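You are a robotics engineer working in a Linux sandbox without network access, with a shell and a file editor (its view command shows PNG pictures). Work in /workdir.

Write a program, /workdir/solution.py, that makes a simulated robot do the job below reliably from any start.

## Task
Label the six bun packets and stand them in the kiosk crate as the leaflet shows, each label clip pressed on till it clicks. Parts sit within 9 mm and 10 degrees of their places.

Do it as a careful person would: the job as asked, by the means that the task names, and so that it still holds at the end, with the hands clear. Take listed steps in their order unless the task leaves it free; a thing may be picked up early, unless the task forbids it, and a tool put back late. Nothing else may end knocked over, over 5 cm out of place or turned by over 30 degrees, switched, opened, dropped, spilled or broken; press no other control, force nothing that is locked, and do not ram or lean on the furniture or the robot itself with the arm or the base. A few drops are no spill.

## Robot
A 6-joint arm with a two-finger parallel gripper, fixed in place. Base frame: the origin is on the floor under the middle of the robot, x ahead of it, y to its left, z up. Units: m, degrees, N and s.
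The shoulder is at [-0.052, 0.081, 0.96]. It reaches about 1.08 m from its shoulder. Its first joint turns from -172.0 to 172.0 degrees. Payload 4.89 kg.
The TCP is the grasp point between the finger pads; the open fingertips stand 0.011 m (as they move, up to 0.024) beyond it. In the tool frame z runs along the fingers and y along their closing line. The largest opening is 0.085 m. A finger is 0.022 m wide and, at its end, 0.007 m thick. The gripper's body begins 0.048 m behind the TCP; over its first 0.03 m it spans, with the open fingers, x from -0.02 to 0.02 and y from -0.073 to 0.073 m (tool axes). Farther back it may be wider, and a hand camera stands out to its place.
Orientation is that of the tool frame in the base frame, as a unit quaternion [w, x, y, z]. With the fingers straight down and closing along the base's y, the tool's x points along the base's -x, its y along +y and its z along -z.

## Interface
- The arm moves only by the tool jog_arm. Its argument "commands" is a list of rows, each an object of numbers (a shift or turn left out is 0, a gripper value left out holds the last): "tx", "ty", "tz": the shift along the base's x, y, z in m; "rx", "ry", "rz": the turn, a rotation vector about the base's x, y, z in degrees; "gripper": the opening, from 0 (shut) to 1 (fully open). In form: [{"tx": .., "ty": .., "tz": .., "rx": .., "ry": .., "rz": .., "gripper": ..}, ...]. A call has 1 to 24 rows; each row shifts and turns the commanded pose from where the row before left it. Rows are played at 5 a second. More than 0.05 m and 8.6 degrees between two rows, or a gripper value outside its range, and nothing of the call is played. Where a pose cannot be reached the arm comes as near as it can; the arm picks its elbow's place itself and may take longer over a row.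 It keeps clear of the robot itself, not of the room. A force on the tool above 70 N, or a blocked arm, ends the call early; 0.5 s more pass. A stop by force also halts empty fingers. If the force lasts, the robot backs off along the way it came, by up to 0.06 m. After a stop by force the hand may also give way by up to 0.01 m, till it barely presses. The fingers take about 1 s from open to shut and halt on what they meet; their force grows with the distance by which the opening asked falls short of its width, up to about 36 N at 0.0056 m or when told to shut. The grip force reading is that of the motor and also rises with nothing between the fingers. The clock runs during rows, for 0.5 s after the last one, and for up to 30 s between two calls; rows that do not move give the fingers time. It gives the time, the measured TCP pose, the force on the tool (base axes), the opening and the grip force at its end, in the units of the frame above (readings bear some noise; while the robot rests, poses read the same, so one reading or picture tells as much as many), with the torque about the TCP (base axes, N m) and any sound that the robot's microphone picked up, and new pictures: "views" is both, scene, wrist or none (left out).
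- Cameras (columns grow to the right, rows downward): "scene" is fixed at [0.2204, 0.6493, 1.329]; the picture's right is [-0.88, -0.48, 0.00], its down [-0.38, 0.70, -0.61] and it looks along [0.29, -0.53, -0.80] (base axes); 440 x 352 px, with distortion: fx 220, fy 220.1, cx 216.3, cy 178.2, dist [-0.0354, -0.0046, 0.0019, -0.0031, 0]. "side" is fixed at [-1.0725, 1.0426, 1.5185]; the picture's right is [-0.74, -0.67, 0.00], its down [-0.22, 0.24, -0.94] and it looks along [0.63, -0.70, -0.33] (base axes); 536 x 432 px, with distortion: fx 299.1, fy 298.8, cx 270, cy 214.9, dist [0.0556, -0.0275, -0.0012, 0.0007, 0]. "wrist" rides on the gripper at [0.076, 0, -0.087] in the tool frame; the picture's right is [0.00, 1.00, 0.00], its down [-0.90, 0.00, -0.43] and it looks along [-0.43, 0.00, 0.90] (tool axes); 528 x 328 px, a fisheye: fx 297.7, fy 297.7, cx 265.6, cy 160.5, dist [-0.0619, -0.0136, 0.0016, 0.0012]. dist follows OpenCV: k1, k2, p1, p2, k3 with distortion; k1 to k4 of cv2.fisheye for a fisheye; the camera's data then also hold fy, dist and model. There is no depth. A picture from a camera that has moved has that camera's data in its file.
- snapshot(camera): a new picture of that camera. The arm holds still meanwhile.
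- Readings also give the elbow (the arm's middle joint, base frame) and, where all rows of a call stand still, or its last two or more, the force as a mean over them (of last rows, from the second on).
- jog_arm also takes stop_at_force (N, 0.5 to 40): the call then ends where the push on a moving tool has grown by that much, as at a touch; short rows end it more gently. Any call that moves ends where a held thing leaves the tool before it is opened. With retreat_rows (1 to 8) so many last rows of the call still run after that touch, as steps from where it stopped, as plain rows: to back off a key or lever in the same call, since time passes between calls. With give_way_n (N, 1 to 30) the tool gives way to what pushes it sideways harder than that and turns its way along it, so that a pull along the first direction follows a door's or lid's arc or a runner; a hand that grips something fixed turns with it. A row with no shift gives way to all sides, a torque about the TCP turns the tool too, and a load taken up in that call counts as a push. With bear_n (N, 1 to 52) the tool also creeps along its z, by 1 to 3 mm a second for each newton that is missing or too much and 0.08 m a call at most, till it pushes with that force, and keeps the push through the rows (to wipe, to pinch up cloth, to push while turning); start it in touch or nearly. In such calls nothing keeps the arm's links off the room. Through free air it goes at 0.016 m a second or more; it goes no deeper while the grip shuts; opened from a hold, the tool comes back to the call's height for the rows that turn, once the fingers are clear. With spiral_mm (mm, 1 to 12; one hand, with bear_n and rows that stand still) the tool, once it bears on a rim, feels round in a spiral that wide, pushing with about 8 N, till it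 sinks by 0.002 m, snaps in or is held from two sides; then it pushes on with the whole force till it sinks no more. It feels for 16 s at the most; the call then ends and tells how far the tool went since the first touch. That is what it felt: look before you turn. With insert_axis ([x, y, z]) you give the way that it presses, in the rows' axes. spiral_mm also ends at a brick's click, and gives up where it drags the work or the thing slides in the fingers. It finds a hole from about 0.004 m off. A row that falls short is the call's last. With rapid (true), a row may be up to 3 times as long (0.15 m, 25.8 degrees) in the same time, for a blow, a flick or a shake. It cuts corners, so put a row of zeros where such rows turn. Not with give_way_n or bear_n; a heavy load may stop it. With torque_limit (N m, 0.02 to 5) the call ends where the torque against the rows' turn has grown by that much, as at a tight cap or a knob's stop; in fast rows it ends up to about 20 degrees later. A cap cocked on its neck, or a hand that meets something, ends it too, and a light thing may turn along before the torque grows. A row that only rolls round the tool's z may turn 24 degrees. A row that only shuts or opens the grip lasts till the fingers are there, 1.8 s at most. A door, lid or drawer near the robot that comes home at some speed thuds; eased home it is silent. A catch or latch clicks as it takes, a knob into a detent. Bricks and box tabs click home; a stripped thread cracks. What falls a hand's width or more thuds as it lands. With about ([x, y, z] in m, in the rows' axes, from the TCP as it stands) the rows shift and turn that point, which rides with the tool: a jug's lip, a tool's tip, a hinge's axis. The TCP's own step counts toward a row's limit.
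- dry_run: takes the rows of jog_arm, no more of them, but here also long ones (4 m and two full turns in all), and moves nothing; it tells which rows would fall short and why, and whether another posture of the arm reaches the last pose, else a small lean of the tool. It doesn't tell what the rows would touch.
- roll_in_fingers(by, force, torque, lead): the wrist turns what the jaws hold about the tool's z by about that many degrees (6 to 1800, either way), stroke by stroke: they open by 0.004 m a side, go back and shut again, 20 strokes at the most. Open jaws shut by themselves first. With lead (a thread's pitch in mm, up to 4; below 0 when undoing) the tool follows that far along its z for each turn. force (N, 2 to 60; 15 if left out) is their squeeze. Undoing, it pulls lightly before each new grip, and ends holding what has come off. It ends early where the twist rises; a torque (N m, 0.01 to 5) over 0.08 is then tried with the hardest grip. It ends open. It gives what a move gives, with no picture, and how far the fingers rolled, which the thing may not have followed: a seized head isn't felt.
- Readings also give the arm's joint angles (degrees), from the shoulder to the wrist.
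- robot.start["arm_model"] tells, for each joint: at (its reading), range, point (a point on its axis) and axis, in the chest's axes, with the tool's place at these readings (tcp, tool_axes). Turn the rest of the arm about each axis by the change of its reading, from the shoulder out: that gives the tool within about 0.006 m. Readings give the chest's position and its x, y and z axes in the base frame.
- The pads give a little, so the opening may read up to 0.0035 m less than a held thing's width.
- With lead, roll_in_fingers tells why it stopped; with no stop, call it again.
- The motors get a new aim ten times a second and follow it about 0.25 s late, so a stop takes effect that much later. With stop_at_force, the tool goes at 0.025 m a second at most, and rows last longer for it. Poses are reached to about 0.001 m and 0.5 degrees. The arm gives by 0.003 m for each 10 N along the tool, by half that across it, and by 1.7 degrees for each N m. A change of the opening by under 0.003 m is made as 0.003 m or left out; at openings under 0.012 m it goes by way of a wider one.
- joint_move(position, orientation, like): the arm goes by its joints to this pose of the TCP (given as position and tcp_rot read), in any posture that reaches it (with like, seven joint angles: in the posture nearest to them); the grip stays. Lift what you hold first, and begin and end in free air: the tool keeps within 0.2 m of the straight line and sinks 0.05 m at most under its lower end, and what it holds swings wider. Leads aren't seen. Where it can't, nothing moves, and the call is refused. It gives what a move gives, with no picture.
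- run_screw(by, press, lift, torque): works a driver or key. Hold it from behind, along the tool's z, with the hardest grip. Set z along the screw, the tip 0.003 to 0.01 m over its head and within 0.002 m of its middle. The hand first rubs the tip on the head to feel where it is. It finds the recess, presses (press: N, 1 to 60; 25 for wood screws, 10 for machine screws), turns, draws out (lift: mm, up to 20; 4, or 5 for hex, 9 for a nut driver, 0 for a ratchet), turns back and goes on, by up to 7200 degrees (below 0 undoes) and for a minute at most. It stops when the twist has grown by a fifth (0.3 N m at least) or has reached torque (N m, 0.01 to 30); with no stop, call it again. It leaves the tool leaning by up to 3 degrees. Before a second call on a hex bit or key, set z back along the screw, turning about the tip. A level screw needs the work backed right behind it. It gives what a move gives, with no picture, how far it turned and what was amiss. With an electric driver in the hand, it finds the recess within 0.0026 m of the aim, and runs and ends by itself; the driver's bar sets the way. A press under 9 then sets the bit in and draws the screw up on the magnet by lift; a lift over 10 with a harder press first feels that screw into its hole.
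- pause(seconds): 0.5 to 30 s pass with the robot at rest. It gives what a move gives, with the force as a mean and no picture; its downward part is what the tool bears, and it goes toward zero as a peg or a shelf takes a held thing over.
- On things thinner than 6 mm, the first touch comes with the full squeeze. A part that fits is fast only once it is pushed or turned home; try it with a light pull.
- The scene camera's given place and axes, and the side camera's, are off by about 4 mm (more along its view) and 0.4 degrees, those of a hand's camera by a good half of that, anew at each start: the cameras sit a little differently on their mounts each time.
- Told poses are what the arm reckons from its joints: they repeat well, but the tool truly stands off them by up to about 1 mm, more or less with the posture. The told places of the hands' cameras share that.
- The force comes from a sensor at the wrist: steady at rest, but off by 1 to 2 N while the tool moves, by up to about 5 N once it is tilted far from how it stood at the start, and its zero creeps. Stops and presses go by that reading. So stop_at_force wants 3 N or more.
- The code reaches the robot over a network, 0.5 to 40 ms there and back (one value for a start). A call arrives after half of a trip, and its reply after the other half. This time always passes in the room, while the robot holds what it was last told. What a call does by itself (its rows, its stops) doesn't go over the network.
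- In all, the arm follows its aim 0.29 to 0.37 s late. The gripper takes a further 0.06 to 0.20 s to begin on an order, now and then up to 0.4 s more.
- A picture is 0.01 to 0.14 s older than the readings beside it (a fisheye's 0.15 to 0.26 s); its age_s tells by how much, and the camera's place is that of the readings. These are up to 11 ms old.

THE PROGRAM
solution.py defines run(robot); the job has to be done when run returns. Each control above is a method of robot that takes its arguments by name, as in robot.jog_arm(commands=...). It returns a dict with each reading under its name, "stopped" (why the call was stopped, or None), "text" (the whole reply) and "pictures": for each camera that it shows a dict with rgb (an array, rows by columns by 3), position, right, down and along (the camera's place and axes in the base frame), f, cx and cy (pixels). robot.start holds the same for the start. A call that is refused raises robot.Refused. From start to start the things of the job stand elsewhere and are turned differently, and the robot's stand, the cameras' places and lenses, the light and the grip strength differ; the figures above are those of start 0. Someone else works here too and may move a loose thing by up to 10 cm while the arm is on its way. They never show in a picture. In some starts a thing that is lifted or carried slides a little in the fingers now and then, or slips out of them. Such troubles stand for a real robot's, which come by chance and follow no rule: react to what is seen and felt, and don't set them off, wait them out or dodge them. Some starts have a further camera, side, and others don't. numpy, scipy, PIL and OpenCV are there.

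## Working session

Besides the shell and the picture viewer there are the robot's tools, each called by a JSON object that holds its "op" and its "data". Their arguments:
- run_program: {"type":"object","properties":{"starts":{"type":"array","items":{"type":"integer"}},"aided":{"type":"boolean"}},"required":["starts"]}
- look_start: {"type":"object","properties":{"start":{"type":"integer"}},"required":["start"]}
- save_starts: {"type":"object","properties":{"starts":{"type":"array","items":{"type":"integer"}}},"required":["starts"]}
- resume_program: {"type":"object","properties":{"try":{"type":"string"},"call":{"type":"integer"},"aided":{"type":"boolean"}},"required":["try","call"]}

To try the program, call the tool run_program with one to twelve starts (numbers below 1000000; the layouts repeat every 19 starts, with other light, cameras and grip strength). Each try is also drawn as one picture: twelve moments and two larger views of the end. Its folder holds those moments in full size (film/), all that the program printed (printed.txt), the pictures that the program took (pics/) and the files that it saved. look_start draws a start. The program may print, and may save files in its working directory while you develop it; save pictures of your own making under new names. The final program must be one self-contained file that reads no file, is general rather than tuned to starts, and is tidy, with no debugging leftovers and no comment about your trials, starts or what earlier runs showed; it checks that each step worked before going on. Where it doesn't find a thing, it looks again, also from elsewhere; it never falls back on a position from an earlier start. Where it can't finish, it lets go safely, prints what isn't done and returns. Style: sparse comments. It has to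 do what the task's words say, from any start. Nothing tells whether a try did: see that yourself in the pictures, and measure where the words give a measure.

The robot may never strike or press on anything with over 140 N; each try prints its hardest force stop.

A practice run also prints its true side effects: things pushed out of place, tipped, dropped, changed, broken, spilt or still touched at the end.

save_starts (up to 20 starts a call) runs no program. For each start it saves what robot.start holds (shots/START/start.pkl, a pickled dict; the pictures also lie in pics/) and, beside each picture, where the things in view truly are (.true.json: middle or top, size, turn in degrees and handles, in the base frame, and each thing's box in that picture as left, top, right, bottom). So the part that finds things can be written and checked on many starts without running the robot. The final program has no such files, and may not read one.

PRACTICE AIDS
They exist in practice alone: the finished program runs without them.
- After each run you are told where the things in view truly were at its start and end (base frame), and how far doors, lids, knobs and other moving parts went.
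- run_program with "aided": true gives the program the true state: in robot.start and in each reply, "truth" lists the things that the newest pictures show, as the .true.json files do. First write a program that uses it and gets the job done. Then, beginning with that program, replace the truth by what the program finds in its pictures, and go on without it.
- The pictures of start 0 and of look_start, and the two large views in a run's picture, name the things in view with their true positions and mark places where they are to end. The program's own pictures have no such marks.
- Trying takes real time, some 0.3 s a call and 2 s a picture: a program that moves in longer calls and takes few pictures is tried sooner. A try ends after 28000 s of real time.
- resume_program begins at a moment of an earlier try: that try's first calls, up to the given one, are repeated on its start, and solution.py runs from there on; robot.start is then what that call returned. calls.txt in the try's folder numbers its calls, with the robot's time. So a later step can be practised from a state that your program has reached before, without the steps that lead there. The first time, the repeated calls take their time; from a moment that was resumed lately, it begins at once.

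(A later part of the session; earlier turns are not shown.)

View /workdir/v/a.png

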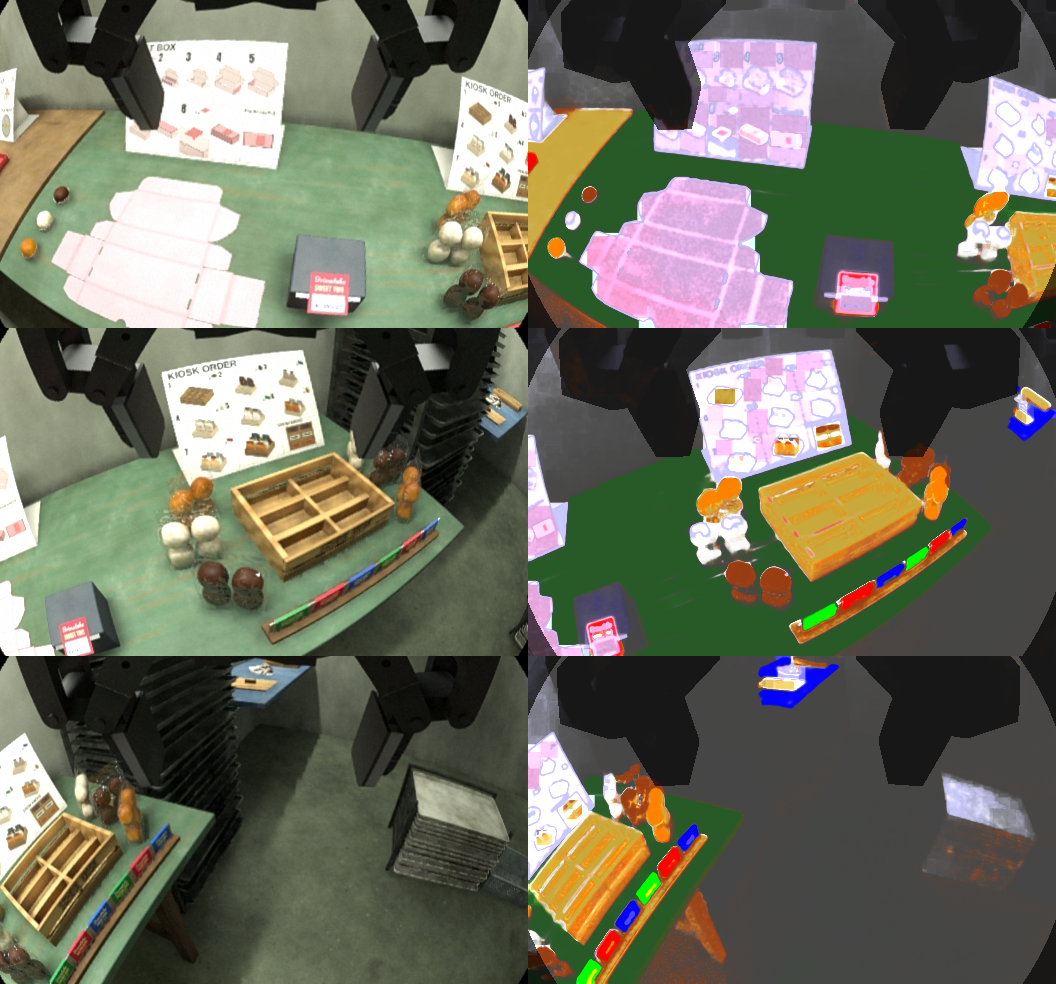

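```bash
cd /workdir && wc -l src/*.py dev/*.py && cat src/a_head.py src/b_vision.py
```

```text
   182 src/a_head.py
   358 src/b_vision.py
   110 src/bb_find.py
   172 src/c_reach.py
    63 src/d_arm.py
   110 src/e_plan.py
   421 src/f_job.py
    59 dev/L.py
  1416 dev/_all.py
    38 dev/base.py
    42 dev/cam.py
    74 dev/collect.py
    21 dev/drop.py
    27 dev/kin.py
    56 dev/label.py
    19 dev/lay.py
     6 dev/mk.py
    10 dev/mont.py
     9 dev/sv.py
    19 dev/t1.py
    23 dev/t10.py
    14 dev/t11.py
     6 dev/t12.py
    27 dev/t13.py
    10 dev/t14.py
    24 dev/t15.py
    16 dev/t16.py
    14 dev/t17.py
    26 dev/t18.py
     8 dev/t19.py
    13 dev/t2.py
    13 dev/t20.py
    15 dev/t21.py
     8 dev/t22.py
    12 dev/t23.py
    16 dev/t24.py
    15 dev/t25.py
    21 dev/t26.py
    11 dev/t27.py
    29 dev/t28.py
    16 dev/t3.py
    11 dev/t4.py
    26 dev/t5.py
    20 dev/t6.py
    10 dev/t7.py
    25 dev/t8.py
     7 dev/t9.py
    76 dev/z_debug.py
  3724 total
"""Stands six bun packets in the kiosk crate and presses a label clip onto each.

Frames: a packet's origin is the middle of its foot, a clip's the middle of its top, the
crate's the middle of its underside. x runs along the thing, z up; the crate's y points back.
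"""
import collections
import itertools
import re

import cv2
import numpy as np
from scipy import ndimage
from scipy.optimize import least_squares
from scipy.spatial.transform import Rotation

X, Y, Z = np.eye(3)

# The leaflet's steps in their order: buns, clip colour, the row's y in the crate.
ORDER = (('cocoa', 'blue', 0.072), ('sugared', 'green', 0.0), ('golden', 'red', -0.072))
COLUMNS = (0.069, -0.069)
BUN_KINDS = tuple(step[0] for step in ORDER)
CLIP_KINDS = tuple(step[1] for step in ORDER)
NAMES = {kind: kind + (' packet' if kind in BUN_KINDS else ' clip') for kind in BUN_KINDS + CLIP_KINDS}

TABLE_TOP = 0.74
CRATE_RIM, DIVIDERS, CRATE_FLOOR = 0.0695, 0.0423, 0.008
PACKET_TOP = 0.158
CLIP_ON_RAIL, CLIP_HOME = 0.052, 0.16
FULL_OPENING = 0.085
LENS = np.array([0.076, 0.0, -0.087])


class Trouble(Exception):
    """A step did not work out."""


# ---------------------------------------------------------------- geometry

def unit(v):
    v = np.asarray(v, float)
    return v / (np.linalg.norm(v, axis=-1, keepdims=True) + 1e-12)


def turn(axis, degrees):
    return Rotation.from_rotvec(np.radians(degrees) * unit(axis)).as_matrix()


def bearing(v):
    return np.degrees(np.arctan2(v[1], v[0]))


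def direction(degrees):
    return turn(Z, degrees)[:, 0]


def wrap(degrees, period=360):
    return (degrees + period / 2) % period - period / 2


class Pose:
    def __init__(self, p=(0, 0, 0), R=np.eye(3)):
        self.p, self.R = np.array(p, float), np.array(R, float)

    def __matmul__(self, other):
        return Pose(self(other.p), self.R @ other.R)

    def __call__(self, points):
        return np.asarray(points, float) @ self.R.T + self.p

    def local(self, points):
        return (np.asarray(points, float) - self.p) @ self.R

    def inv(self):
        return Pose(-self.p @ self.R, self.R.T)

    def shifted(self, offset):
        return Pose(self.p + offset, self.R)

    def nudged(self, step):
        """Shifted by step[:3] and turned by the rotation vector step[3:], in its own axes."""
        return self @ Pose(step[:3], Rotation.from_rotvec(step[3:]).as_matrix())

    def turn_to(self, other):
        return Rotation.from_matrix(other.R @ self.R.T).as_rotvec()

    def toward(self, other, share):
        rest = Rotation.from_rotvec(share * self.turn_to(other)).as_matrix()
        return Pose(self.p + share * (other.p - self.p), rest @ self.R)

    @property
    def yaw(self):
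        return bearing(self.R[:, 0])

    @property
    def tilt(self):
        return np.degrees(np.arccos(np.clip(self.R[2, 2], -1, 1)))


def upright(p, yaw):
    return Pose(p, turn(Z, yaw))


HALF_TURN = upright((0, 0, 0), 180)


def hand_axes(heading, pitch=0.0, roll=0.0):
    """Fingers down, camera looking toward the heading; pitch swings the fingertips that way."""
    return turn(Z, heading) @ turn(Y, -pitch) @ turn(X, roll) @ np.diag([-1.0, 1.0, -1.0])


def box(xs, ys, zs):
    return np.array(list(itertools.product(xs, ys, zs)), float)


def bun(centre):
    k = np.arange(160) + 0.5
    height = 1 - 2 * k / len(k)
    ring, angle = np.sqrt(1 - height ** 2), k * np.pi * (3 - np.sqrt(5))
    ball = np.stack([ring * np.cos(angle), ring * np.sin(angle), height], 1)
    return centre + np.sign(ball) * np.abs(ball) ** BUN_ROUNDNESS * BUN_RADII


def clip_leg(side):
    return np.array([(x, side * y, z) for x in (-0.031, 0.031)
                     for y, z in ((0.0, 0.0), (0.0027, 0.0), (0.0038, -0.03), (0.005, -0.03))])


BUN_RADII, BUN_ROUNDNESS = np.array([0.0253, 0.0187, 0.0243]), 0.85
BUN_CENTRES = box((-0.028, 0.028), (0,), (0.031, 0.085))
PACKET_LOOK = [bun(c) for c in BUN_CENTRES]
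LOWER_BUNS, UPPER_BUNS = PACKET_LOOK[0::2], PACKET_LOOK[1::2]
PACKET_BULK = [box((-0.057, 0.057), (-0.021, 0.021), (0, 0.112)),
               box((-0.054, 0.054), (-0.011, 0.011), (0.112, 0.125)),
               box((-0.052, 0.052), (-0.002, 0.002), (0.125, PACKET_TOP))]
CLIP_SHAPE = [clip_leg(-1), clip_leg(1)]
CRATE_SHAPE = (
    [box((s * 0.133, s * 0.145), (-0.108, 0.108), (0, CRATE_RIM)) for s in (-1, 1)]
    + [box((-0.145, 0.145), (s * 0.1, s * 0.108), (0, CRATE_RIM)) for s in (-1, 1)]
    + [box((-0.133, 0.133), (s * 0.0285, s * 0.0435), (0, DIVIDERS)) for s in (-1, 1)]
    + [box((-0.005, 0.005), (-0.1, 0.1), (0, DIVIDERS)),
       box((-0.145, 0.145), (-0.108, 0.108), (0, CRATE_FLOOR))])
CRATE_SOLID = box((-0.145, 0.145), (-0.108, 0.108), (0, CRATE_RIM))
LEAFLET_FACE = np.vstack([box((-0.21, 0.21), (0,), (0,)), box((-0.21, 0.21), (0.187,), (0.266,))])
RAIL_SHAPE = [box((-0.235, 0.235), (-0.02, 0.02), (0, 0.012))]


class Thing:
    """A kind (its colour class), a pose, and convex parts: those that show and those that touch."""

    def __init__(self, kind, pose, look=None, bulk=None):
        self.kind, self.pose, self.name = kind, pose, NAMES.get(kind)
        self.look = look or (PACKET_LOOK if kind in BUN_KINDS else CLIP_SHAPE)
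        self.bulk = bulk or (PACKET_BULK if kind in BUN_KINDS else self.look)

    def at(self, pose):
        return Thing(self.kind, pose, self.look, self.bulk)

    @property
    def standing(self):
        return self.pose.tilt < 10

    @property
    def middle(self):
        return self.pose(np.vstack(self.look).mean(0))


def fingertip(opening):
    return np.sqrt(0.0571 ** 2 - (opening / 2 - 0.0049) ** 2) - 0.032


def finger_shape(opening):
    half, tip = opening / 2, fingertip(opening)
    parts = []
    for s in (-1, 1):
        parts.append(box((-0.011, 0.011), (s * half, s * (half + 0.013)), (tip - 0.04, tip)))
        parts.append(np.vstack([
            box((-0.014, 0.014), (s * (half + 0.002), s * (half + 0.018)), (tip - 0.036,)),
            box((-0.018, 0.018), (s * (half + 0.002), s * (half + 0.03)), (tip - 0.052,)),
            box((-0.018, 0.018), (s * 0.008, s * 0.062), (-0.06,))]))
    return parts


# ---------------------------------------------------------------- pictures

# Weight, then mean, spread and correlations of log(R/G), log(B/G) and log brightness, all
# relative to the table top.
COLOURS = (
    ('table', 1.5, (0.00, 0.00, -0.01), (0.045, 0.025, 0.20), (0.16, -0.12, 0.02)),
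    ('grey', 0.7, (0.14, 0.12, -0.97), (0.036, 0.057, 0.56), (0.17, 0.29, 0.49)),
    ('grey', 0.7, (0.13, 0.04, -0.34), (0.028, 0.032, 0.28), (0.39, 0.16, 0.36)),
    ('paper', 1.0, (0.20, 0.17, 0.70), (0.020, 0.028, 0.22), (-0.17, -0.23, 0.20)),
    ('pink', 1.0, (0.39, 0.25, 0.63), (0.077, 0.024, 0.11), (0.18, -0.27, 0.10)),
    ('wood', 0.6, (0.44, -0.25, -0.25), (0.057, 0.096, 0.31), (-0.88, -0.57, 0.60)),
    ('wood', 0.5, (0.38, -0.15, 0.32), (0.029, 0.055, 0.22), (-0.65, -0.57, 0.23)),
    ('wood', 0.1, (0.31, -0.02, 0.05), (0.035, 0.050, 0.28), (-0.60, 0.00, 0.00)),
    ('cocoa', 0.4, (0.28, -0.01, -0.70), (0.075, 0.040, 0.18), (-0.03, 0.00, 0.35)),
    ('cocoa', 0.7, (0.43, -0.02, -0.52), (0.069, 0.085, 0.23), (-0.54, -0.42, 0.51)),
    ('sugared', 0.2, (0.24, 0.01, -0.04), (0.028, 0.034, 0.21), (-0.23, -0.01, 0.32)),
    ('sugared', 0.3, (0.26, 0.02, 0.25), (0.028, 0.045, 0.22), (-0.69, -0.38, 0.56)),
    ('sugared', 0.5, (0.25, 0.06, 0.62), (0.025, 0.045, 0.18), (-0.74, -0.39, 0.41)),
    ('golden', 0.6, (0.54, -0.49, -0.37), (0.075, 0.205, 0.19), (-0.76, 0.12, -0.21)),
    ('golden', 0.4, (0.61, -0.43, -0.12), (0.045, 0.144, 0.17), (-0.72, -0.48, 0.51)),
    ('red', 1.0, (1.06, 0.23, -0.19), (0.235, 0.149, 0.30), (0.79, -0.32, 0.16)),
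    ('green', 1.0, (-0.43, -0.28, -0.24), (0.155, 0.102, 0.33), (0.73, 0.50, 0.85)),
    ('blue', 1.0, (-0.14, 0.64, -0.05), (0.110, 0.105, 0.31), (-0.86, 0.44, -0.19)),
)


def colour_features(rgb):
    logs = np.log(cv2.GaussianBlur(rgb.astype(np.float32), (0, 0), 0.8) + 10)
    red, green, blue = np.moveaxis(logs, -1, 0)
    return np.stack([red - green, blue - green, logs.mean(-1)], -1)


def table_colour(features, where):
    a, b, light = np.moveaxis(features, -1, 0)
    greenish = where & (a < -0.09) & (a > -0.42) & (b < -0.08) & (b > -0.45) & (light > 4.15)
    return np.median(features[greenish], 0) if greenish.mean() > 0.015 else None


def classify(features, expected):
    odds = {}
    for name, weight, mean, spread, (ab, al, bl) in COLOURS:
        cov = np.outer(spread, spread) * np.array([[1, ab, al], [ab, 1, bl], [al, bl, 1]])
        root = np.linalg.cholesky(np.linalg.inv(cov)).astype(np.float32)
        distance = (((features - np.float32(mean)) @ root) ** 2).sum(-1)
        odds[name] = odds.get(name, 0) + weight * np.prod(np.diag(root)) * (1 + distance / 6) ** -4.5
    for name, where in expected.items():
        odds[name] = odds[name] * np.where(where, 1, 0.002)
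    total = sum(odds.values())
    chance = {name: (value / total).astype(np.float32) for name, value in odds.items()}
    for names, gap in ((BUN_KINDS, 3), (CLIP_KINDS, 9), (('paper',), 15)):
        for name in names:
            chance[name] = cv2.morphologyEx(chance[name], cv2.MORPH_CLOSE, np.ones((gap, gap), np.uint8))
    return chance


def outline(points, eye, rays):
    """Angle by which each ray passes outside the convex hull of the points (negative inside)."""
    sights = unit(points - eye)
    axis = unit(sights.mean(0))
    plane = np.linalg.svd(axis[None])[2][1:]
    flat = sights @ plane.T / np.maximum(sights @ axis, 0.02)[:, None]
    ring = sights[cv2.convexHull(flat.astype(np.float32), returnPoints=False)[:, 0]]
    normals = np.cross(ring, np.roll(ring, -1, 0))
    normals = unit(normals[np.linalg.norm(normals, axis=1) > 2e-4])
    return (rays @ (normals * -np.sign(normals @ axis)[:, None]).T).max(-1)


def silhouette(thing, eye, rays):
    return np.min([outline(thing.pose(part), eye, rays) for part in thing.look], 0)


def entry(pose, part, eye, rays):
    """Distance along each ray to the part's bounding box."""
    start, along = pose.local(eye), rays @ pose.R + 1e-12
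    return np.minimum((part.min(0) - start) / along, (part.max(0) - start) / along).max(-1)


class Lens:
    """The hand camera's fisheye, and what is learnt about its mounting and colour cast."""

    def __init__(self, picture):
        self.f = np.array([picture['f'], picture.get('fy', picture['f'])])
        self.c = np.array([picture['cx'], picture['cy']])
        self.k = np.append(np.asarray(picture['dist'], float)[3::-1], 1.0)
        self.size = np.array(picture['rgb'].shape[1::-1])
        flat = (np.dstack(np.meshgrid(*map(np.arange, self.size))) - self.c) / self.f
        angle = radius = np.linalg.norm(flat, axis=-1, keepdims=True) + 1e-9
        for _ in range(12):
            angle = radius / np.polyval(self.k, angle ** 2)
        self.rays = np.dstack([flat / radius * np.sin(angle), np.cos(angle)])
        self.lit = radius[..., 0] < 0.95
        self.mount = Pose()
        self.cast = np.float32([-0.22, -0.23, 4.7])

    def project(self, points):
        radius = np.hypot(points[..., 0], points[..., 1]) + 1e-12
        angle = np.minimum(np.arctan2(radius, points[..., 2]), 1.5)
        scale = angle * np.polyval(self.k, angle ** 2) / radius
        return points[..., :2] * scale[..., None] * self.f + self.c


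class View:
    def __init__(self, picture, lens, hand, opening, zones):
        u, _, vt = np.linalg.svd(np.array([picture[k] for k in ('right', 'down', 'along')]).T)
        self.told, self.lens, self.hand = Pose(picture['position'], u @ vt), lens, hand
        self.rgb = np.asarray(picture['rgb'])
        self.light = np.log(cv2.GaussianBlur(self.rgb[..., 0].astype(np.float32), (0, 0), 0.7) + 10)
        self.features = colour_features(self.rgb)
        self.expect(zones)
        self.clear = lens.lit.copy()
        corners = [self.project(hand(dense(part))) for part in finger_shape(opening)]
        fingers = np.zeros(self.clear.shape, np.uint8)
        for pixels in corners:
            cv2.fillConvexPoly(fingers, cv2.convexHull(pixels.round().astype(np.int32)), 1)
        self.clear &= cv2.dilate(fingers, np.ones((7, 7), np.uint8)) == 0

    def expect(self, zones):
        """Sorts the pixels into colours; the zones tell where alone some of these can be."""
        rays = self.lens.rays @ self.camera.R.T
        expected = {name: outline(corners, self.camera.p, rays) < 0.015 for name, corners in zones.items()}
        cast = table_colour(self.features, expected.get('table', self.lens.lit))
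        if cast is not None:
            self.lens.cast = cast
        self.chance = classify(self.features - self.lens.cast, expected)

    @property
    def camera(self):
        return self.told @ self.lens.mount

    def project(self, points):
        return self.lens.project(self.camera.local(points))

    def sample(self, image, points):
        pixels = self.project(points)
        return ndimage.map_coordinates(image.astype(np.float32), [pixels[..., 1], pixels[..., 0]], order=1)

    def hidden(self, things, rays, depths, kind=None):
        """Rays that meet one of the things before their depth, or any thing of the given kind."""
        eye = self.camera.p
        out = np.zeros(len(rays), bool)
        for thing in things:
            for part in thing.look:
                points = thing.pose(part)
                axis = unit(points.mean(0) - eye)
                near = np.flatnonzero(rays @ axis > (unit(points - eye) @ axis).min() - 0.01)
                if len(near):
                    covers = outline(points, eye, rays[near]) < 2.5 / self.lens.f[0]
                    before = entry(thing.pose, part, eye, rays[near]) < depths[near]
                    out[near] |= covers & (before | (thing.kind == kind))
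        return out


def dense(part):
    return np.vstack([part, ((part[:, None] + part[None]) / 2).reshape(-1, 3)])


# ---------------------------------------------------------------- fitting things to pictures

class Patch:
    """The pixels of one view in and around a thing that nothing else hides."""

    def __init__(self, view, thing, others, margin, stride):
        camera, self.f = view.camera, view.lens.f[0]
        pixels = view.project(thing.pose(np.vstack(thing.look)))
        low = np.clip(pixels.min(0) - margin - 3, 0, view.lens.size).astype(int)
        high = np.clip(pixels.max(0) + margin + 3, 0, view.lens.size).astype(int)
        window = np.s_[low[1]:high[1]:stride, low[0]:high[0]:stride]
        clear = view.clear[window]
        self.eye, self.stride = camera.p, stride
        self.rays, self.seen = view.lens.rays[window][clear] @ camera.R.T, view.chance[thing.kind][window][clear]
        if len(self.seen):
            self.keep(self.distance(thing) < margin)
        centres = np.array([thing.pose(part.mean(0)) for part in thing.look]) - self.eye
        depths = np.linalg.norm(centres, axis=1)[np.argmax(self.rays @ unit(centres).T, 1)]
        self.keep(~view.hidden(others, self.rays, depths, thing.kind))

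    def keep(self, chosen):
        self.rays, self.seen = self.rays[chosen], self.seen[chosen]

    def distance(self, thing):
        return silhouette(thing, self.eye, self.rays) * self.f


def patches(thing, views, others, margin, stride):
    found = (Patch(view, thing, others, margin, stride) for view in views)
    return [patch for patch in found if len(patch.seen) * stride ** 2 > 150]


# How far each of x, y, z (m) and the turns about them (rad) may move in a fit; 0 holds it.
STANDING = (0.02, 0.02, 0, 0, 0, 0.5)
LEANING = (0.02, 0.02, 0.004, 0.1, 0.05, 0.3)
IN_FINGERS = (0.02, 0, 0, 0, 0, 0)
ANY_WAY = (0.03, 0.03, 0.03, 0.6, 0.6, 0.6)


def fit(thing, views, others, freedom, blurs=(4.0, 2.0, 1.0)):
    """Moves the thing till its silhouette covers the pixels of its colour in all views."""
    basis = np.diag(freedom)[np.flatnonzero(freedom)]
    state = np.zeros(len(basis))

    def posed(values):
        return thing.at(thing.pose.nudged(values @ basis))

    for blur in blurs:
        parts = patches(posed(state), views, others, 3 + 4 * blur, 1 + int(blur / 1.5))
        for part in parts:
            part.keep(part.distance(posed(state)) > -3 - 4 * blur)
        parts = [part for part in parts if len(part.seen)]
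        if not parts:
            break
        seen = np.concatenate([part.seen for part in parts])

        def offsets(values):
            return np.concatenate([part.distance(posed(values)) for part in parts])

        for _ in range(6):
            distance = offsets(state)
            slopes = np.array([offsets(state + 0.01 * e) - distance for e in np.eye(len(state))]) / 0.01
            model = 1 / (1 + np.exp(np.clip(1.5 * distance / blur, -30, 30)))
            jacobian = slopes * (-1.5 / blur * model * (1 - model))
            step = np.linalg.solve(jacobian @ jacobian.T + 2 * np.eye(len(state)), jacobian @ (seen - model) - 2 * state)
            state = state + step
            if np.abs(step).max() < 0.004:
                break
    return posed(state)


def agreement(thing, views, others):
    """How well the silhouette matches its colour (0 to 1), and how many pixels of it show."""
    inner, outer = [np.zeros(0)], [np.zeros(0)]
    for patch in patches(thing, views, others, 7, 1):
        distance = patch.distance(thing)
        inner.append(patch.seen[distance < -1.5])
        outer.append(patch.seen[distance > 2.5])
    inner, outer = np.concatenate(inner), np.concatenate(outer)
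    if len(inner) < 40:
        return 0.0, 0
    return max(0.0, inner.mean() - outer.sum() / (len(outer) + 20)), len(inner)


def evidence(views, kind, points, others=()):
    """Mean chance that the views show the colour at the points."""
    flat = points.reshape(-1, 3)
    total, weight = np.zeros(len(flat)), np.full(len(flat), 0.3)
    for view in views:
        sights = flat - view.camera.p
        shows = view.sample(view.clear, flat)
        shows[view.hidden(others, unit(sights), np.linalg.norm(sights, axis=1) - 0.015, kind)] = 0
        total += shows * view.sample(cv2.GaussianBlur(view.chance[kind], (0, 0), 2), flat)
        weight += shows
    return (total / weight).reshape(points.shape[:-1])


def peaks(score, size, count):
    tops = np.argwhere((score == ndimage.maximum_filter(score, size)) & (score > 0))
    return [tuple(t) for t in sorted(tops, key=lambda t: -score[tuple(t)])[:count]]


def level_grid(frame, xs, ys, z, step):
    x, y = np.meshgrid(np.arange(*xs, step), np.arange(*ys, step), indexing='ij')
    return frame(np.stack([x, y, np.full_like(x, z)], -1))


# ---------------------------------------------------------------- the crate

# Bright top faces of the rim and dividers: the axis they run along, offset, width, half length, height.
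CRATE_STRIPS = (
    [(1, s * 0.1391, 0.012, 0.092, CRATE_RIM) for s in (-1, 1)]
    + [(0, s * 0.1042, 0.008, 0.13, CRATE_RIM) for s in (-1, 1)]
    + [(0, s * 0.036, 0.015, 0.12, DIVIDERS) for s in (-1, 1)]
    + [(1, 0.0, 0.01, 0.09, DIVIDERS)])


def match_crate(views, centre, yaws):
    """The pose within 12 cm of the centre at which the crate's strips lie on bright lines, and its score."""
    step, best = 0.0025, (0, None)
    for yaw in yaws:
        frame = upright((*centre[:2], TABLE_TOP), yaw)
        grids = {z: level_grid(frame, (-0.28, 0.28), (-0.25, 0.25), z, step) for z in (CRATE_RIM, DIVIDERS)}
        flats = {z: np.array([view.sample(np.where(view.clear, view.light, np.nan), grid) for view in views])
                 for z, grid in grids.items()}
        score = 0
        for along, offset, width, half, height in CRATE_STRIPS:
            flat, beside = flats[height], int(round((width / 2 + 0.003) / step))
            ridge = np.minimum(*[flat - np.roll(flat, s * beside, 2 - along) for s in (-1, 1)])
            ridge = np.nansum(np.clip(ridge, -0.05, 0.2), 0) / (np.isfinite(ridge).sum(0) + 0.5)
            line = ndimage.uniform_filter1d(ridge, int(2 * half / step), along)
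            score = score + np.roll(line, -int(round(offset / step)), 1 - along)
        score[np.linalg.norm((grids[DIVIDERS] - frame.p)[..., :2], axis=-1) > 0.125] = 0
        if score.max() > best[0]:
            best = score.max(), upright(grids[DIVIDERS].reshape(-1, 3)[score.argmax()] - DIVIDERS * Z, yaw)
    return best


def spot_crate(views):
    """The crate's rough pose: wood of its size with table around it, and with its rim and dividers."""
    grid = level_grid(Pose(), (-0.8, 1.3), (-1.2, 1.3), TABLE_TOP + 0.05, 0.01)
    wood = ndimage.uniform_filter(evidence(views, 'wood', grid), 19)
    around = ndimage.uniform_filter(evidence(views, 'table', grid), 55)
    for spot in peaks((wood > 0.25) * wood * np.minimum(around, 0.3), 30, 4):
        score, pose = match_crate(views, grid[spot], bearing(grid[spot]) - np.arange(2, 180, 3))
        if score > 0.4:
            return fit_crate(pose, views)[0]
    return None


def strip_middles(view, pose, others, reach):
    """Points on the crate's strips, their sideways direction, and the pixels where their middles show."""
    step, found = 0.00025, []
    for along, offset, width, half, height in CRATE_STRIPS:
        side = np.eye(3)[1 - along]
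        line = np.linspace(-half, half, 18)[:, None] * np.eye(3)[along] + offset * side + height * Z
        shifts = np.arange(-reach - width / 2, reach + width / 2 + step / 2, step)
        across = pose(line[:, None] + shifts[:, None] * side)
        slope = ndimage.gaussian_filter1d(view.sample(view.light, across), 2, axis=1, order=1) / step
        gap = int(round(width / step))
        rise, fall = np.maximum(slope[:, :-gap], 0), np.maximum(-slope[:, gap:], 0)
        score = np.sqrt((rise + 4) * (fall + 4))
        best = score.argmax(1)
        sights = pose(line) - view.camera.p
        depths = np.linalg.norm(sights, axis=1) - 0.012
        good = (view.sample(view.clear, across).min(1) > 0.99) & (score.max(1) > 22)
        good &= ~view.hidden([*others, Thing('wood', pose, CRATE_SHAPE[:4])], unit(sights), depths)
        middles = line + (shifts[best] + width / 2)[:, None] * side
        found.append((line[good], np.tile(side, (good.sum(), 1)), view.project(pose(middles[good]))))
    return [np.vstack(column) for column in zip(*found)]


def fit_crate(pose, views, others=(), calibrate=False):
    """Refines the crate's pose; with views from several sides also the camera's mounting."""
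    lens = views[0].lens
    spread = np.array([0.05, 0.05, 0.0002, 0.2, 0.002, 0.002, 0.004] + [0.004] * 3)
    if not calibrate:
        spread = np.array([0.05, 0.05, 1e-5, 0.2])
    misses = np.zeros(0)
    for reach in (0.012, 0.007, 0.004, 0.003):
        marks = [strip_middles(view, pose, others, reach) for view in views]
        across = []
        for view, (points, sides, _) in zip(views, marks):
            along = unit(view.project(pose(points + 0.001 * np.cross(Z, sides))) - view.project(pose(points)))
            across.append(along[:, ::-1] * (1, -1))

        def unpack(values):
            v = values * spread
            return pose.nudged([*v[:3], 0, 0, v[3]]), Pose().nudged(v[4:]) if calibrate else lens.mount

        def residuals(values):
            crate, mount = unpack(values)
            errors = [((lens.project((view.told @ mount).local(crate(points))) - pixels) * normal).sum(1)
                      for view, (points, _, pixels), normal in zip(views, marks, across)]
            return np.concatenate(errors + [values])

        result = least_squares(residuals, np.zeros(len(spread)), loss='cauchy', f_scale=100 * reach + 0.2)
        pose, lens.mount = unpack(result.x)
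        misses = np.abs(result.fun[:-len(spread)])
    return pose, int((misses < 1.0).sum()), len(misses)
```

```bash
cd /workdir && cat src/bb_find.py src/c_reach.py src/d_arm.py
```

```text
# ---------------------------------------------------------------- finding packets and clips

AREA = (-0.72, 0.45), (-0.33, 0.42)


def apart(a, b):
    return np.linalg.norm(a.middle - b.middle)


def guesses(kind, views, others, frame, xs, ys, heights, reach, step):
    """Upright poses at which the views show the colour at the given heights and out to both ends."""
    layers = [evidence(views, kind, level_grid(frame, xs, ys, z, step), others) for z in heights]
    column = np.prod(layers, 0) ** (1 / len(layers))
    yaws = np.arange(0, 180, 10)
    scores = []
    for yaw in yaws:
        ends = [ndimage.shift(column, s * reach / step * direction(yaw)[:2], order=1) for s in (-1, 1)]
        scores.append(np.sqrt(ends[0] * ends[1]) * (0.7 + 0.3 * column))
    score, best = np.max(scores, 0), np.argmax(scores, 0)
    grid = level_grid(frame, xs, ys, 0, step)
    return [upright(grid[spot], frame.yaw + yaws[best[spot]])
            for spot in peaks(score * (score > 0.3), int(0.04 / step) | 1, 5)]


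def settle(things, views, fixed, freedom):
    """Fits each thing in turn, the others hiding parts of it."""
    things = list(things)
    for i, thing in enumerate(things):
        things[i] = fit(thing, views, fixed + things[:i] + things[i + 1:], freedom)
    return things


def find_packets(views, frame, wanted, known):
    """Standing packets around the frame, beside the known things; wanted tells how many of each kind."""
    found = []
    for _ in range(3):
        rated = []
        for kind in set(wanted):
            if wanted.count(kind) > sum(packet.kind == kind for packet in found):
                others = known + found
                for pose in guesses(kind, views, others, frame, *AREA, (0.035, 0.085), 0.029, 0.006):
                    packet = fit(Thing(kind, pose), views, others, STANDING, (5.0, 2.5))
                    match, pixels = agreement(packet, views, others)
                    if match > 0.4 and pixels > 500:
                        rated.append((match, packet))
        for _, packet in sorted(rated, key=lambda pair: -pair[0]):
            room = wanted.count(packet.kind) - sum(other.kind == packet.kind for other in found)
            if room and all(apart(packet, other) > 0.042 for other in known + found):
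                found.append(packet)
        found = settle(found, views, known, STANDING)
        found = [p for p in found if agreement(p, views, known + [q for q in found if q is not p])[0] > 0.5]
        if len(found) == len(wanted):
            break
    return found


def find_in_cell(kind, cell, views, known):
    """A packet that stands in the cell."""
    tops, others = Thing(kind, cell, UPPER_BUNS), known + [Thing(kind, cell, LOWER_BUNS)]
    if agreement(tops, views, others)[0] > 0.35:
        packet = fit(Thing(kind, cell), views, known, STANDING)
        if np.linalg.norm(packet.pose.p - cell.p) < 0.011 and agreement(packet, views, known)[0] > 0.5:
            return packet
    return None


def find_clips(views, frame, wanted, known):
    """Clips that stand on the rail in front of the crate."""
    found = []
    for kind in CLIP_KINDS:
        for pose in guesses(kind, views, known, frame, (-0.5, 0.42), (-0.36, 0.0), (0.027, 0.048), 0.022, 0.004):
            clip = fit(Thing(kind, pose.shifted(CLIP_ON_RAIL * Z)), views, known, STANDING)
            room = wanted.count(kind) - sum(other.kind == kind for other in found)
            if room and agreement(clip, views, known)[0] > 0.75 and all(apart(clip, other) > 0.04 for other in found):
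                found.append(clip.at(facing(clip.pose, frame)))
    return found


def rail_under(clips):
    middle = np.mean([clip.pose.p for clip in clips], 0)
    return Thing('cocoa', upright((*middle[:2], TABLE_TOP), bearing(sum(clip.pose.R[:, 0] for clip in clips))), RAIL_SHAPE, RAIL_SHAPE)


def colour_spot(kind, views, frame, known):
    return None


def find_stray(kind, views, frame, known):
    return None


def find_leaflet(views, frame, known):
    tries = [fit(Thing('paper', frame @ Pose((0, y, 0)), [LEAFLET_FACE]), views, known, (0.05, 0.02, 0, 0, 0, 0.1), (12, 6, 3))
             for y in (0.16, 0.21, 0.26)]
    return max(tries, key=lambda leaflet: agreement(leaflet, views, known)[0]).pose


def colour_zones(site, crate, leaflet):
    """Where colours are expected that others could be mistaken for."""
    behind = site(box((-0.35, 0.35), (0.12, 0.45), (0, 0.27)))
    return {'table': site(box((-1.2, 0.37), (-0.27, 0.47), (0,))), 'wood': crate(CRATE_SOLID),
            'pink': site(box((-0.95, -0.56), (-0.25, 0.4), (0, 0.02))),
            'paper': leaflet(np.vstack([LEAFLET_FACE, LEAFLET_FACE * (1, 1, 0)])) if leaflet else behind}


def facing(pose, frame):
    """The pose or its half turn, whichever has its x along the frame's."""
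    return pose if pose.R[:, 0] @ frame.R[:, 0] > 0 else pose @ HALF_TURN


# ---------------------------------------------------------------- the arm's geometry

SHOULDER = np.array([0.06, 0.0, 0.96])
UPPER_ARM, FOREARM, WRIST_SIDE, WRIST_OUT, HAND_LENGTH = 0.425, 0.392, 0.134, 0.1, 0.242
JOINT_LOW = np.radians([-165, -90, 10, -60, 25, -172])
JOINT_HIGH = np.radians([165, 107, 158, 268, 155, 172])
LONGEST = 0.8132


def dot(a, b):
    return (a * b).sum(-1)


def arm_plane(swing):
    ahead = np.stack([np.cos(swing), np.sin(swing), 0 * swing], -1)
    return ahead, np.cross(Z, ahead)


def solve_joints(p, R):
    """Joint angles for tool positions and axes (elbow up), and the shift that they are beyond reach."""
    along = R[..., 2]
    wrist = p - HAND_LENGTH * along - SHOULDER
    span = np.maximum(np.hypot(wrist[..., 0], wrist[..., 1]), WRIST_SIDE)
    swing = np.arctan2(wrist[..., 1], wrist[..., 0]) - np.arcsin(WRIST_SIDE / span)
    ahead, left = arm_plane(swing)
    out = unit(np.cross(along, left))
    end = wrist - WRIST_OUT * out
    x, z = dot(end, ahead), end[..., 2]
    elbow = np.arccos(np.clip((x * x + z * z - UPPER_ARM ** 2 - FOREARM ** 2) / (2 * UPPER_ARM * FOREARM), -1, 1))
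    lift = np.arctan2(x, z) - np.arctan2(FOREARM * np.sin(elbow), UPPER_ARM + FOREARM * np.cos(elbow))
    bend = lift + elbow + np.pi / 2 - np.arctan2(dot(out, ahead), out[..., 2])
    lean = np.arccos(np.clip(dot(along, left), -1, 1))
    spin = np.arctan2(dot(out, R[..., 1]), -dot(out, R[..., 0]))
    joints = np.stack([swing, lift, elbow, bend, lean, spin], -1)
    beyond = np.maximum(x - np.sqrt(np.maximum(LONGEST ** 2 - z * z, 0)), 0)
    return joints, beyond[..., None] * ahead


def in_range(joints):
    return ((joints > JOINT_LOW) & (joints < JOINT_HIGH)).all(-1)


def arm_balls(joints):
    """Centres of balls that cover the forearm and the wrist."""
    swing, lift, elbow, bend = np.moveaxis(joints, -1, 0)[:4]
    ahead, left = arm_plane(swing)

    def in_plane(angle):
        return np.sin(angle)[..., None] * ahead + np.cos(angle)[..., None] * Z

    forearm, out = in_plane(lift + elbow), in_plane(lift + elbow + np.pi / 2 - bend)
    end = SHOULDER + UPPER_ARM * in_plane(lift) + FOREARM * forearm
    return np.stack([end - back * forearm for back in (0.06, 0.12, 0.18, 0.25)]
                    + [end + side * left for side in (-0.015, 0.035, 0.085)]
                    + [end + WRIST_SIDE * left + far * out for far in (-0.015, 0.045, 0.11)], -2)


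def edges(part, spacing=0.012):
    low, high = part.min(0), part.max(0)
    ticks = [np.linspace(a, b, 2 + int((b - a) / spacing)) for a, b in zip(low, high)]
    ends = list(zip(low, high))
    return np.vstack([box(*ends[:i], ticks[i], *ends[i + 1:]) for i in range(3)])


def distances(points, things):
    least = np.full(points.shape[:-1], 0.2)
    for thing in things:
        local = thing.pose.local(points)
        for part in thing.bulk:
            out = np.maximum(part.min(0) - local, local - part.max(0))
            least = np.minimum(least, np.sqrt(dot(np.maximum(out, 0), out)) + np.minimum(out.max(-1), 0))
    return least


class Body:
    """The hand at some opening, and what it holds, as balls in the tool frame."""

    def __init__(self, opening, load=None):
        half, tip = opening / 2, fingertip(opening)
        balls = [(0, 0, -z, 0.046) for z in (0.13, 0.18, 0.225, 0.26)]
        for s in (-1, 1):
            balls += [(x, s * (half + 0.0045), tip - z, 0.005) for x in (-0.007, 0, 0.007) for z in (0.004, 0.014, 0.026)]
            balls += [(0, s * (half + 0.014), tip - 0.044, 0.016), (0, s * (half / 2 + 0.03), tip - 0.068, 0.021),
                      (0, s * 0.02, -0.09, 0.04), (0.085, s * 0.012, -0.105, 0.03)]
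        if load:
            balls += [(*point, 0) for part in load.bulk for point in load.pose(edges(part))]
        self.centres, self.radii = np.array(balls)[:, :3], np.array(balls)[:, 3]

    def placed(self, p, R, joints):
        arm = arm_balls(joints)
        centres = np.concatenate([p[:, None] + self.centres @ R.transpose(0, 2, 1), arm], 1)
        return centres, np.append(self.radii, [0.046] * arm.shape[1])

    def lowest(self, p, R):
        centres, radii = self.placed(p, R, solve_joints(p, R)[0])
        return (centres[..., 2] - radii).min(1)

    def gaps(self, p, R, things):
        """Least distance to the things at each of the tool poses."""
        centres, radii = self.placed(p, R, solve_joints(p, R)[0])
        return (distances(centres, things) - radii).min(1)


class Way:
    """A dense run of tool poses, drawn in toward the shoulder where the arm is too short."""

    def __init__(self, p, R):
        self.p, self.R = p, R
        for _ in range(3):
            joints, beyond = solve_joints(self.p, R)
            self.p = self.p - beyond
        self.drawn_in = np.abs(self.p - p).max()
        self.possible = in_range(joints[1:]).all() and np.abs(np.diff(joints, axis=0)).max() < 0.6

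    def __getitem__(self, i):
        return Pose(self.p[i], self.R[i])

    def gaps(self, body, things):
        return body.gaps(self.p, self.R, things)


def shares(distance, angle):
    return np.linspace(0, 1, 2 + int(max(distance / 0.012, angle / 0.04)))[:, None]


def straight(a, b):
    s = shares(np.linalg.norm(b.p - a.p), np.linalg.norm(a.turn_to(b)))
    return Way(a.p + s * (b.p - a.p), Rotation.from_rotvec(s * a.turn_to(b)).as_matrix() @ a.R)


def sweep(a, b, long_way, body, floor):
    """Round the shoulder from a to b, turning about the upright, with all of the body above the floor."""
    spin = np.radians(wrap(bearing(b.R[:, 1]) - bearing(a.R[:, 1])))
    spin -= long_way * np.sign(spin) * 2 * np.pi
    rest = Rotation.from_matrix(turn(Z, -np.degrees(spin)) @ b.R @ a.R.T).as_rotvec()
    s = shares(1.1 * np.linalg.norm(b.p - a.p), abs(spin) + np.linalg.norm(rest))
    R = (Rotation.from_rotvec(s * spin * Z) * Rotation.from_rotvec(s * rest)).as_matrix() @ a.R
    ends = np.array([(np.hypot(*d[:2]), np.radians(bearing(d)), d[2]) for d in (a.p - SHOULDER, b.p - SHOULDER)])
    radius, angle, height = (ends[0] + s * (ends[1] - ends[0])).T
    p = SHOULDER + np.stack([radius * np.cos(angle), radius * np.sin(angle), height], 1)
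    return Way(p + np.maximum(floor - body.lowest(p, R), 0)[:, None] * Z, R)


def route(start, goal, body, things, slack=0.0):
    """Up, across above all standing packets, and down; None if no such way is clear."""

    def raised(pose, floor):
        return pose.shifted(max(0, floor - body.lowest(pose.p[None], pose.R[None])[0]) * Z)

    def nearer(pose, radius):
        out = (pose.p - SHOULDER) * (1, 1, 0)
        return pose.shifted(-unit(out) * max(0, np.linalg.norm(out) - radius))

    def clear(way, margin, *ends):
        gaps = way.gaps(body, things)
        return way.possible and gaps.min() + slack > min([margin] + [gaps[end] - 0.004 for end in ends])

    for height, radius in ((0.195, 1.2), (0.195, 0.82), (0.23, 0.72), (0.28, 0.55)):
        floor = TABLE_TOP + height
        up, down = straight(start, raised(start, floor)), straight(raised(goal, floor), goal)
        if not (clear(up, 0.008, 0) and clear(down, 0.008, -1)):
            return None
        a, b = nearer(up[-1], radius), nearer(down[0], radius)
        inward, outward = straight(up[-1], a), straight(b, down[0])
        if clear(inward, 0.02, 0) and clear(outward, 0.02, -1):
            for long_way in (0, 1):
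                across = sweep(a, b, long_way, body, floor)
                if across.possible and clear(across, 0.02, 0, -1):
                    return [up, inward, across, outward, down]
    return None


# ---------------------------------------------------------------- moving the arm

def row(shift=(0, 0, 0), rotation=(0, 0, 0)):
    return dict(zip(('tx', 'ty', 'tz', 'rx', 'ry', 'rz'), map(float, [*shift, *np.degrees(rotation)])))


class Arm:
    def __init__(self, robot):
        self.robot, self.lens, self.clicks = robot, None, 0
        self.note(robot.start)

    def note(self, reply):
        w, *xyz = reply['tcp_rot']
        self.pose = Pose(reply['position'], Rotation.from_quat([*xyz, w]).as_matrix())
        self.opening = float(np.clip(reply['grip_width'], 0, FULL_OPENING))
        self.force = np.array(reply.get('mean force') or reply['wrist_force'], float)
        self.stopped, self.text = reply.get('stopped'), reply.get('text', '')
        self.clicks += bool(re.search('heard:.*(snap|click)', self.text))

    def play(self, rows, **options):
        """Plays the rows; False if they were cut short."""
        for i in range(0, len(rows), 24):
            try:
                self.note(self.robot.jog_arm(commands=rows[i:i + 24], **options))
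            except self.robot.Refused as refusal:
                raise Trouble(f'a move was refused ({refusal})') from None
            if 'left the tool' in self.text:
                raise Trouble('something slipped out of the fingers')
            if self.stopped:
                return False
        return True

    def grip(self, opening):
        self.play([dict(row(), gripper=opening / FULL_OPENING), row()])

    def follow(self, ways, stride=3, **options):
        rows, last = [], self.pose
        for way in ways:
            if np.linalg.norm(way.p[-1] - last.p) + np.linalg.norm(last.turn_to(way[-1])) < 0.0003:
                continue
            for i in [*range(stride, len(way.p) - 1, stride), -1]:
                shift, rotation = way.p[i] - last.p, last.turn_to(way[i])
                parts = 1 + int(max(np.linalg.norm(shift) / 0.048, np.linalg.norm(rotation) / 0.145))
                rows += [row(shift / parts, rotation / parts)] * parts
                last = way[i]
            rows.append(row())
        return self.play(rows, **options)

    def move(self, goal, **options):
        return self.follow([straight(self.pose, goal)], stride=1, **options)

    def trim(self, goal):
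        for _ in range(2):
            if np.linalg.norm(goal.p - self.pose.p) > 0.0006 or np.linalg.norm(self.pose.turn_to(goal)) > 0.005:
                self.move(goal)

    def look(self, zones):
        self.play([row()])
        picture = self.robot.snapshot(camera='wrist')['pictures']['wrist']
        self.lens = self.lens or Lens(picture)
        return View(picture, self.lens, self.pose, self.opening, zones)
```

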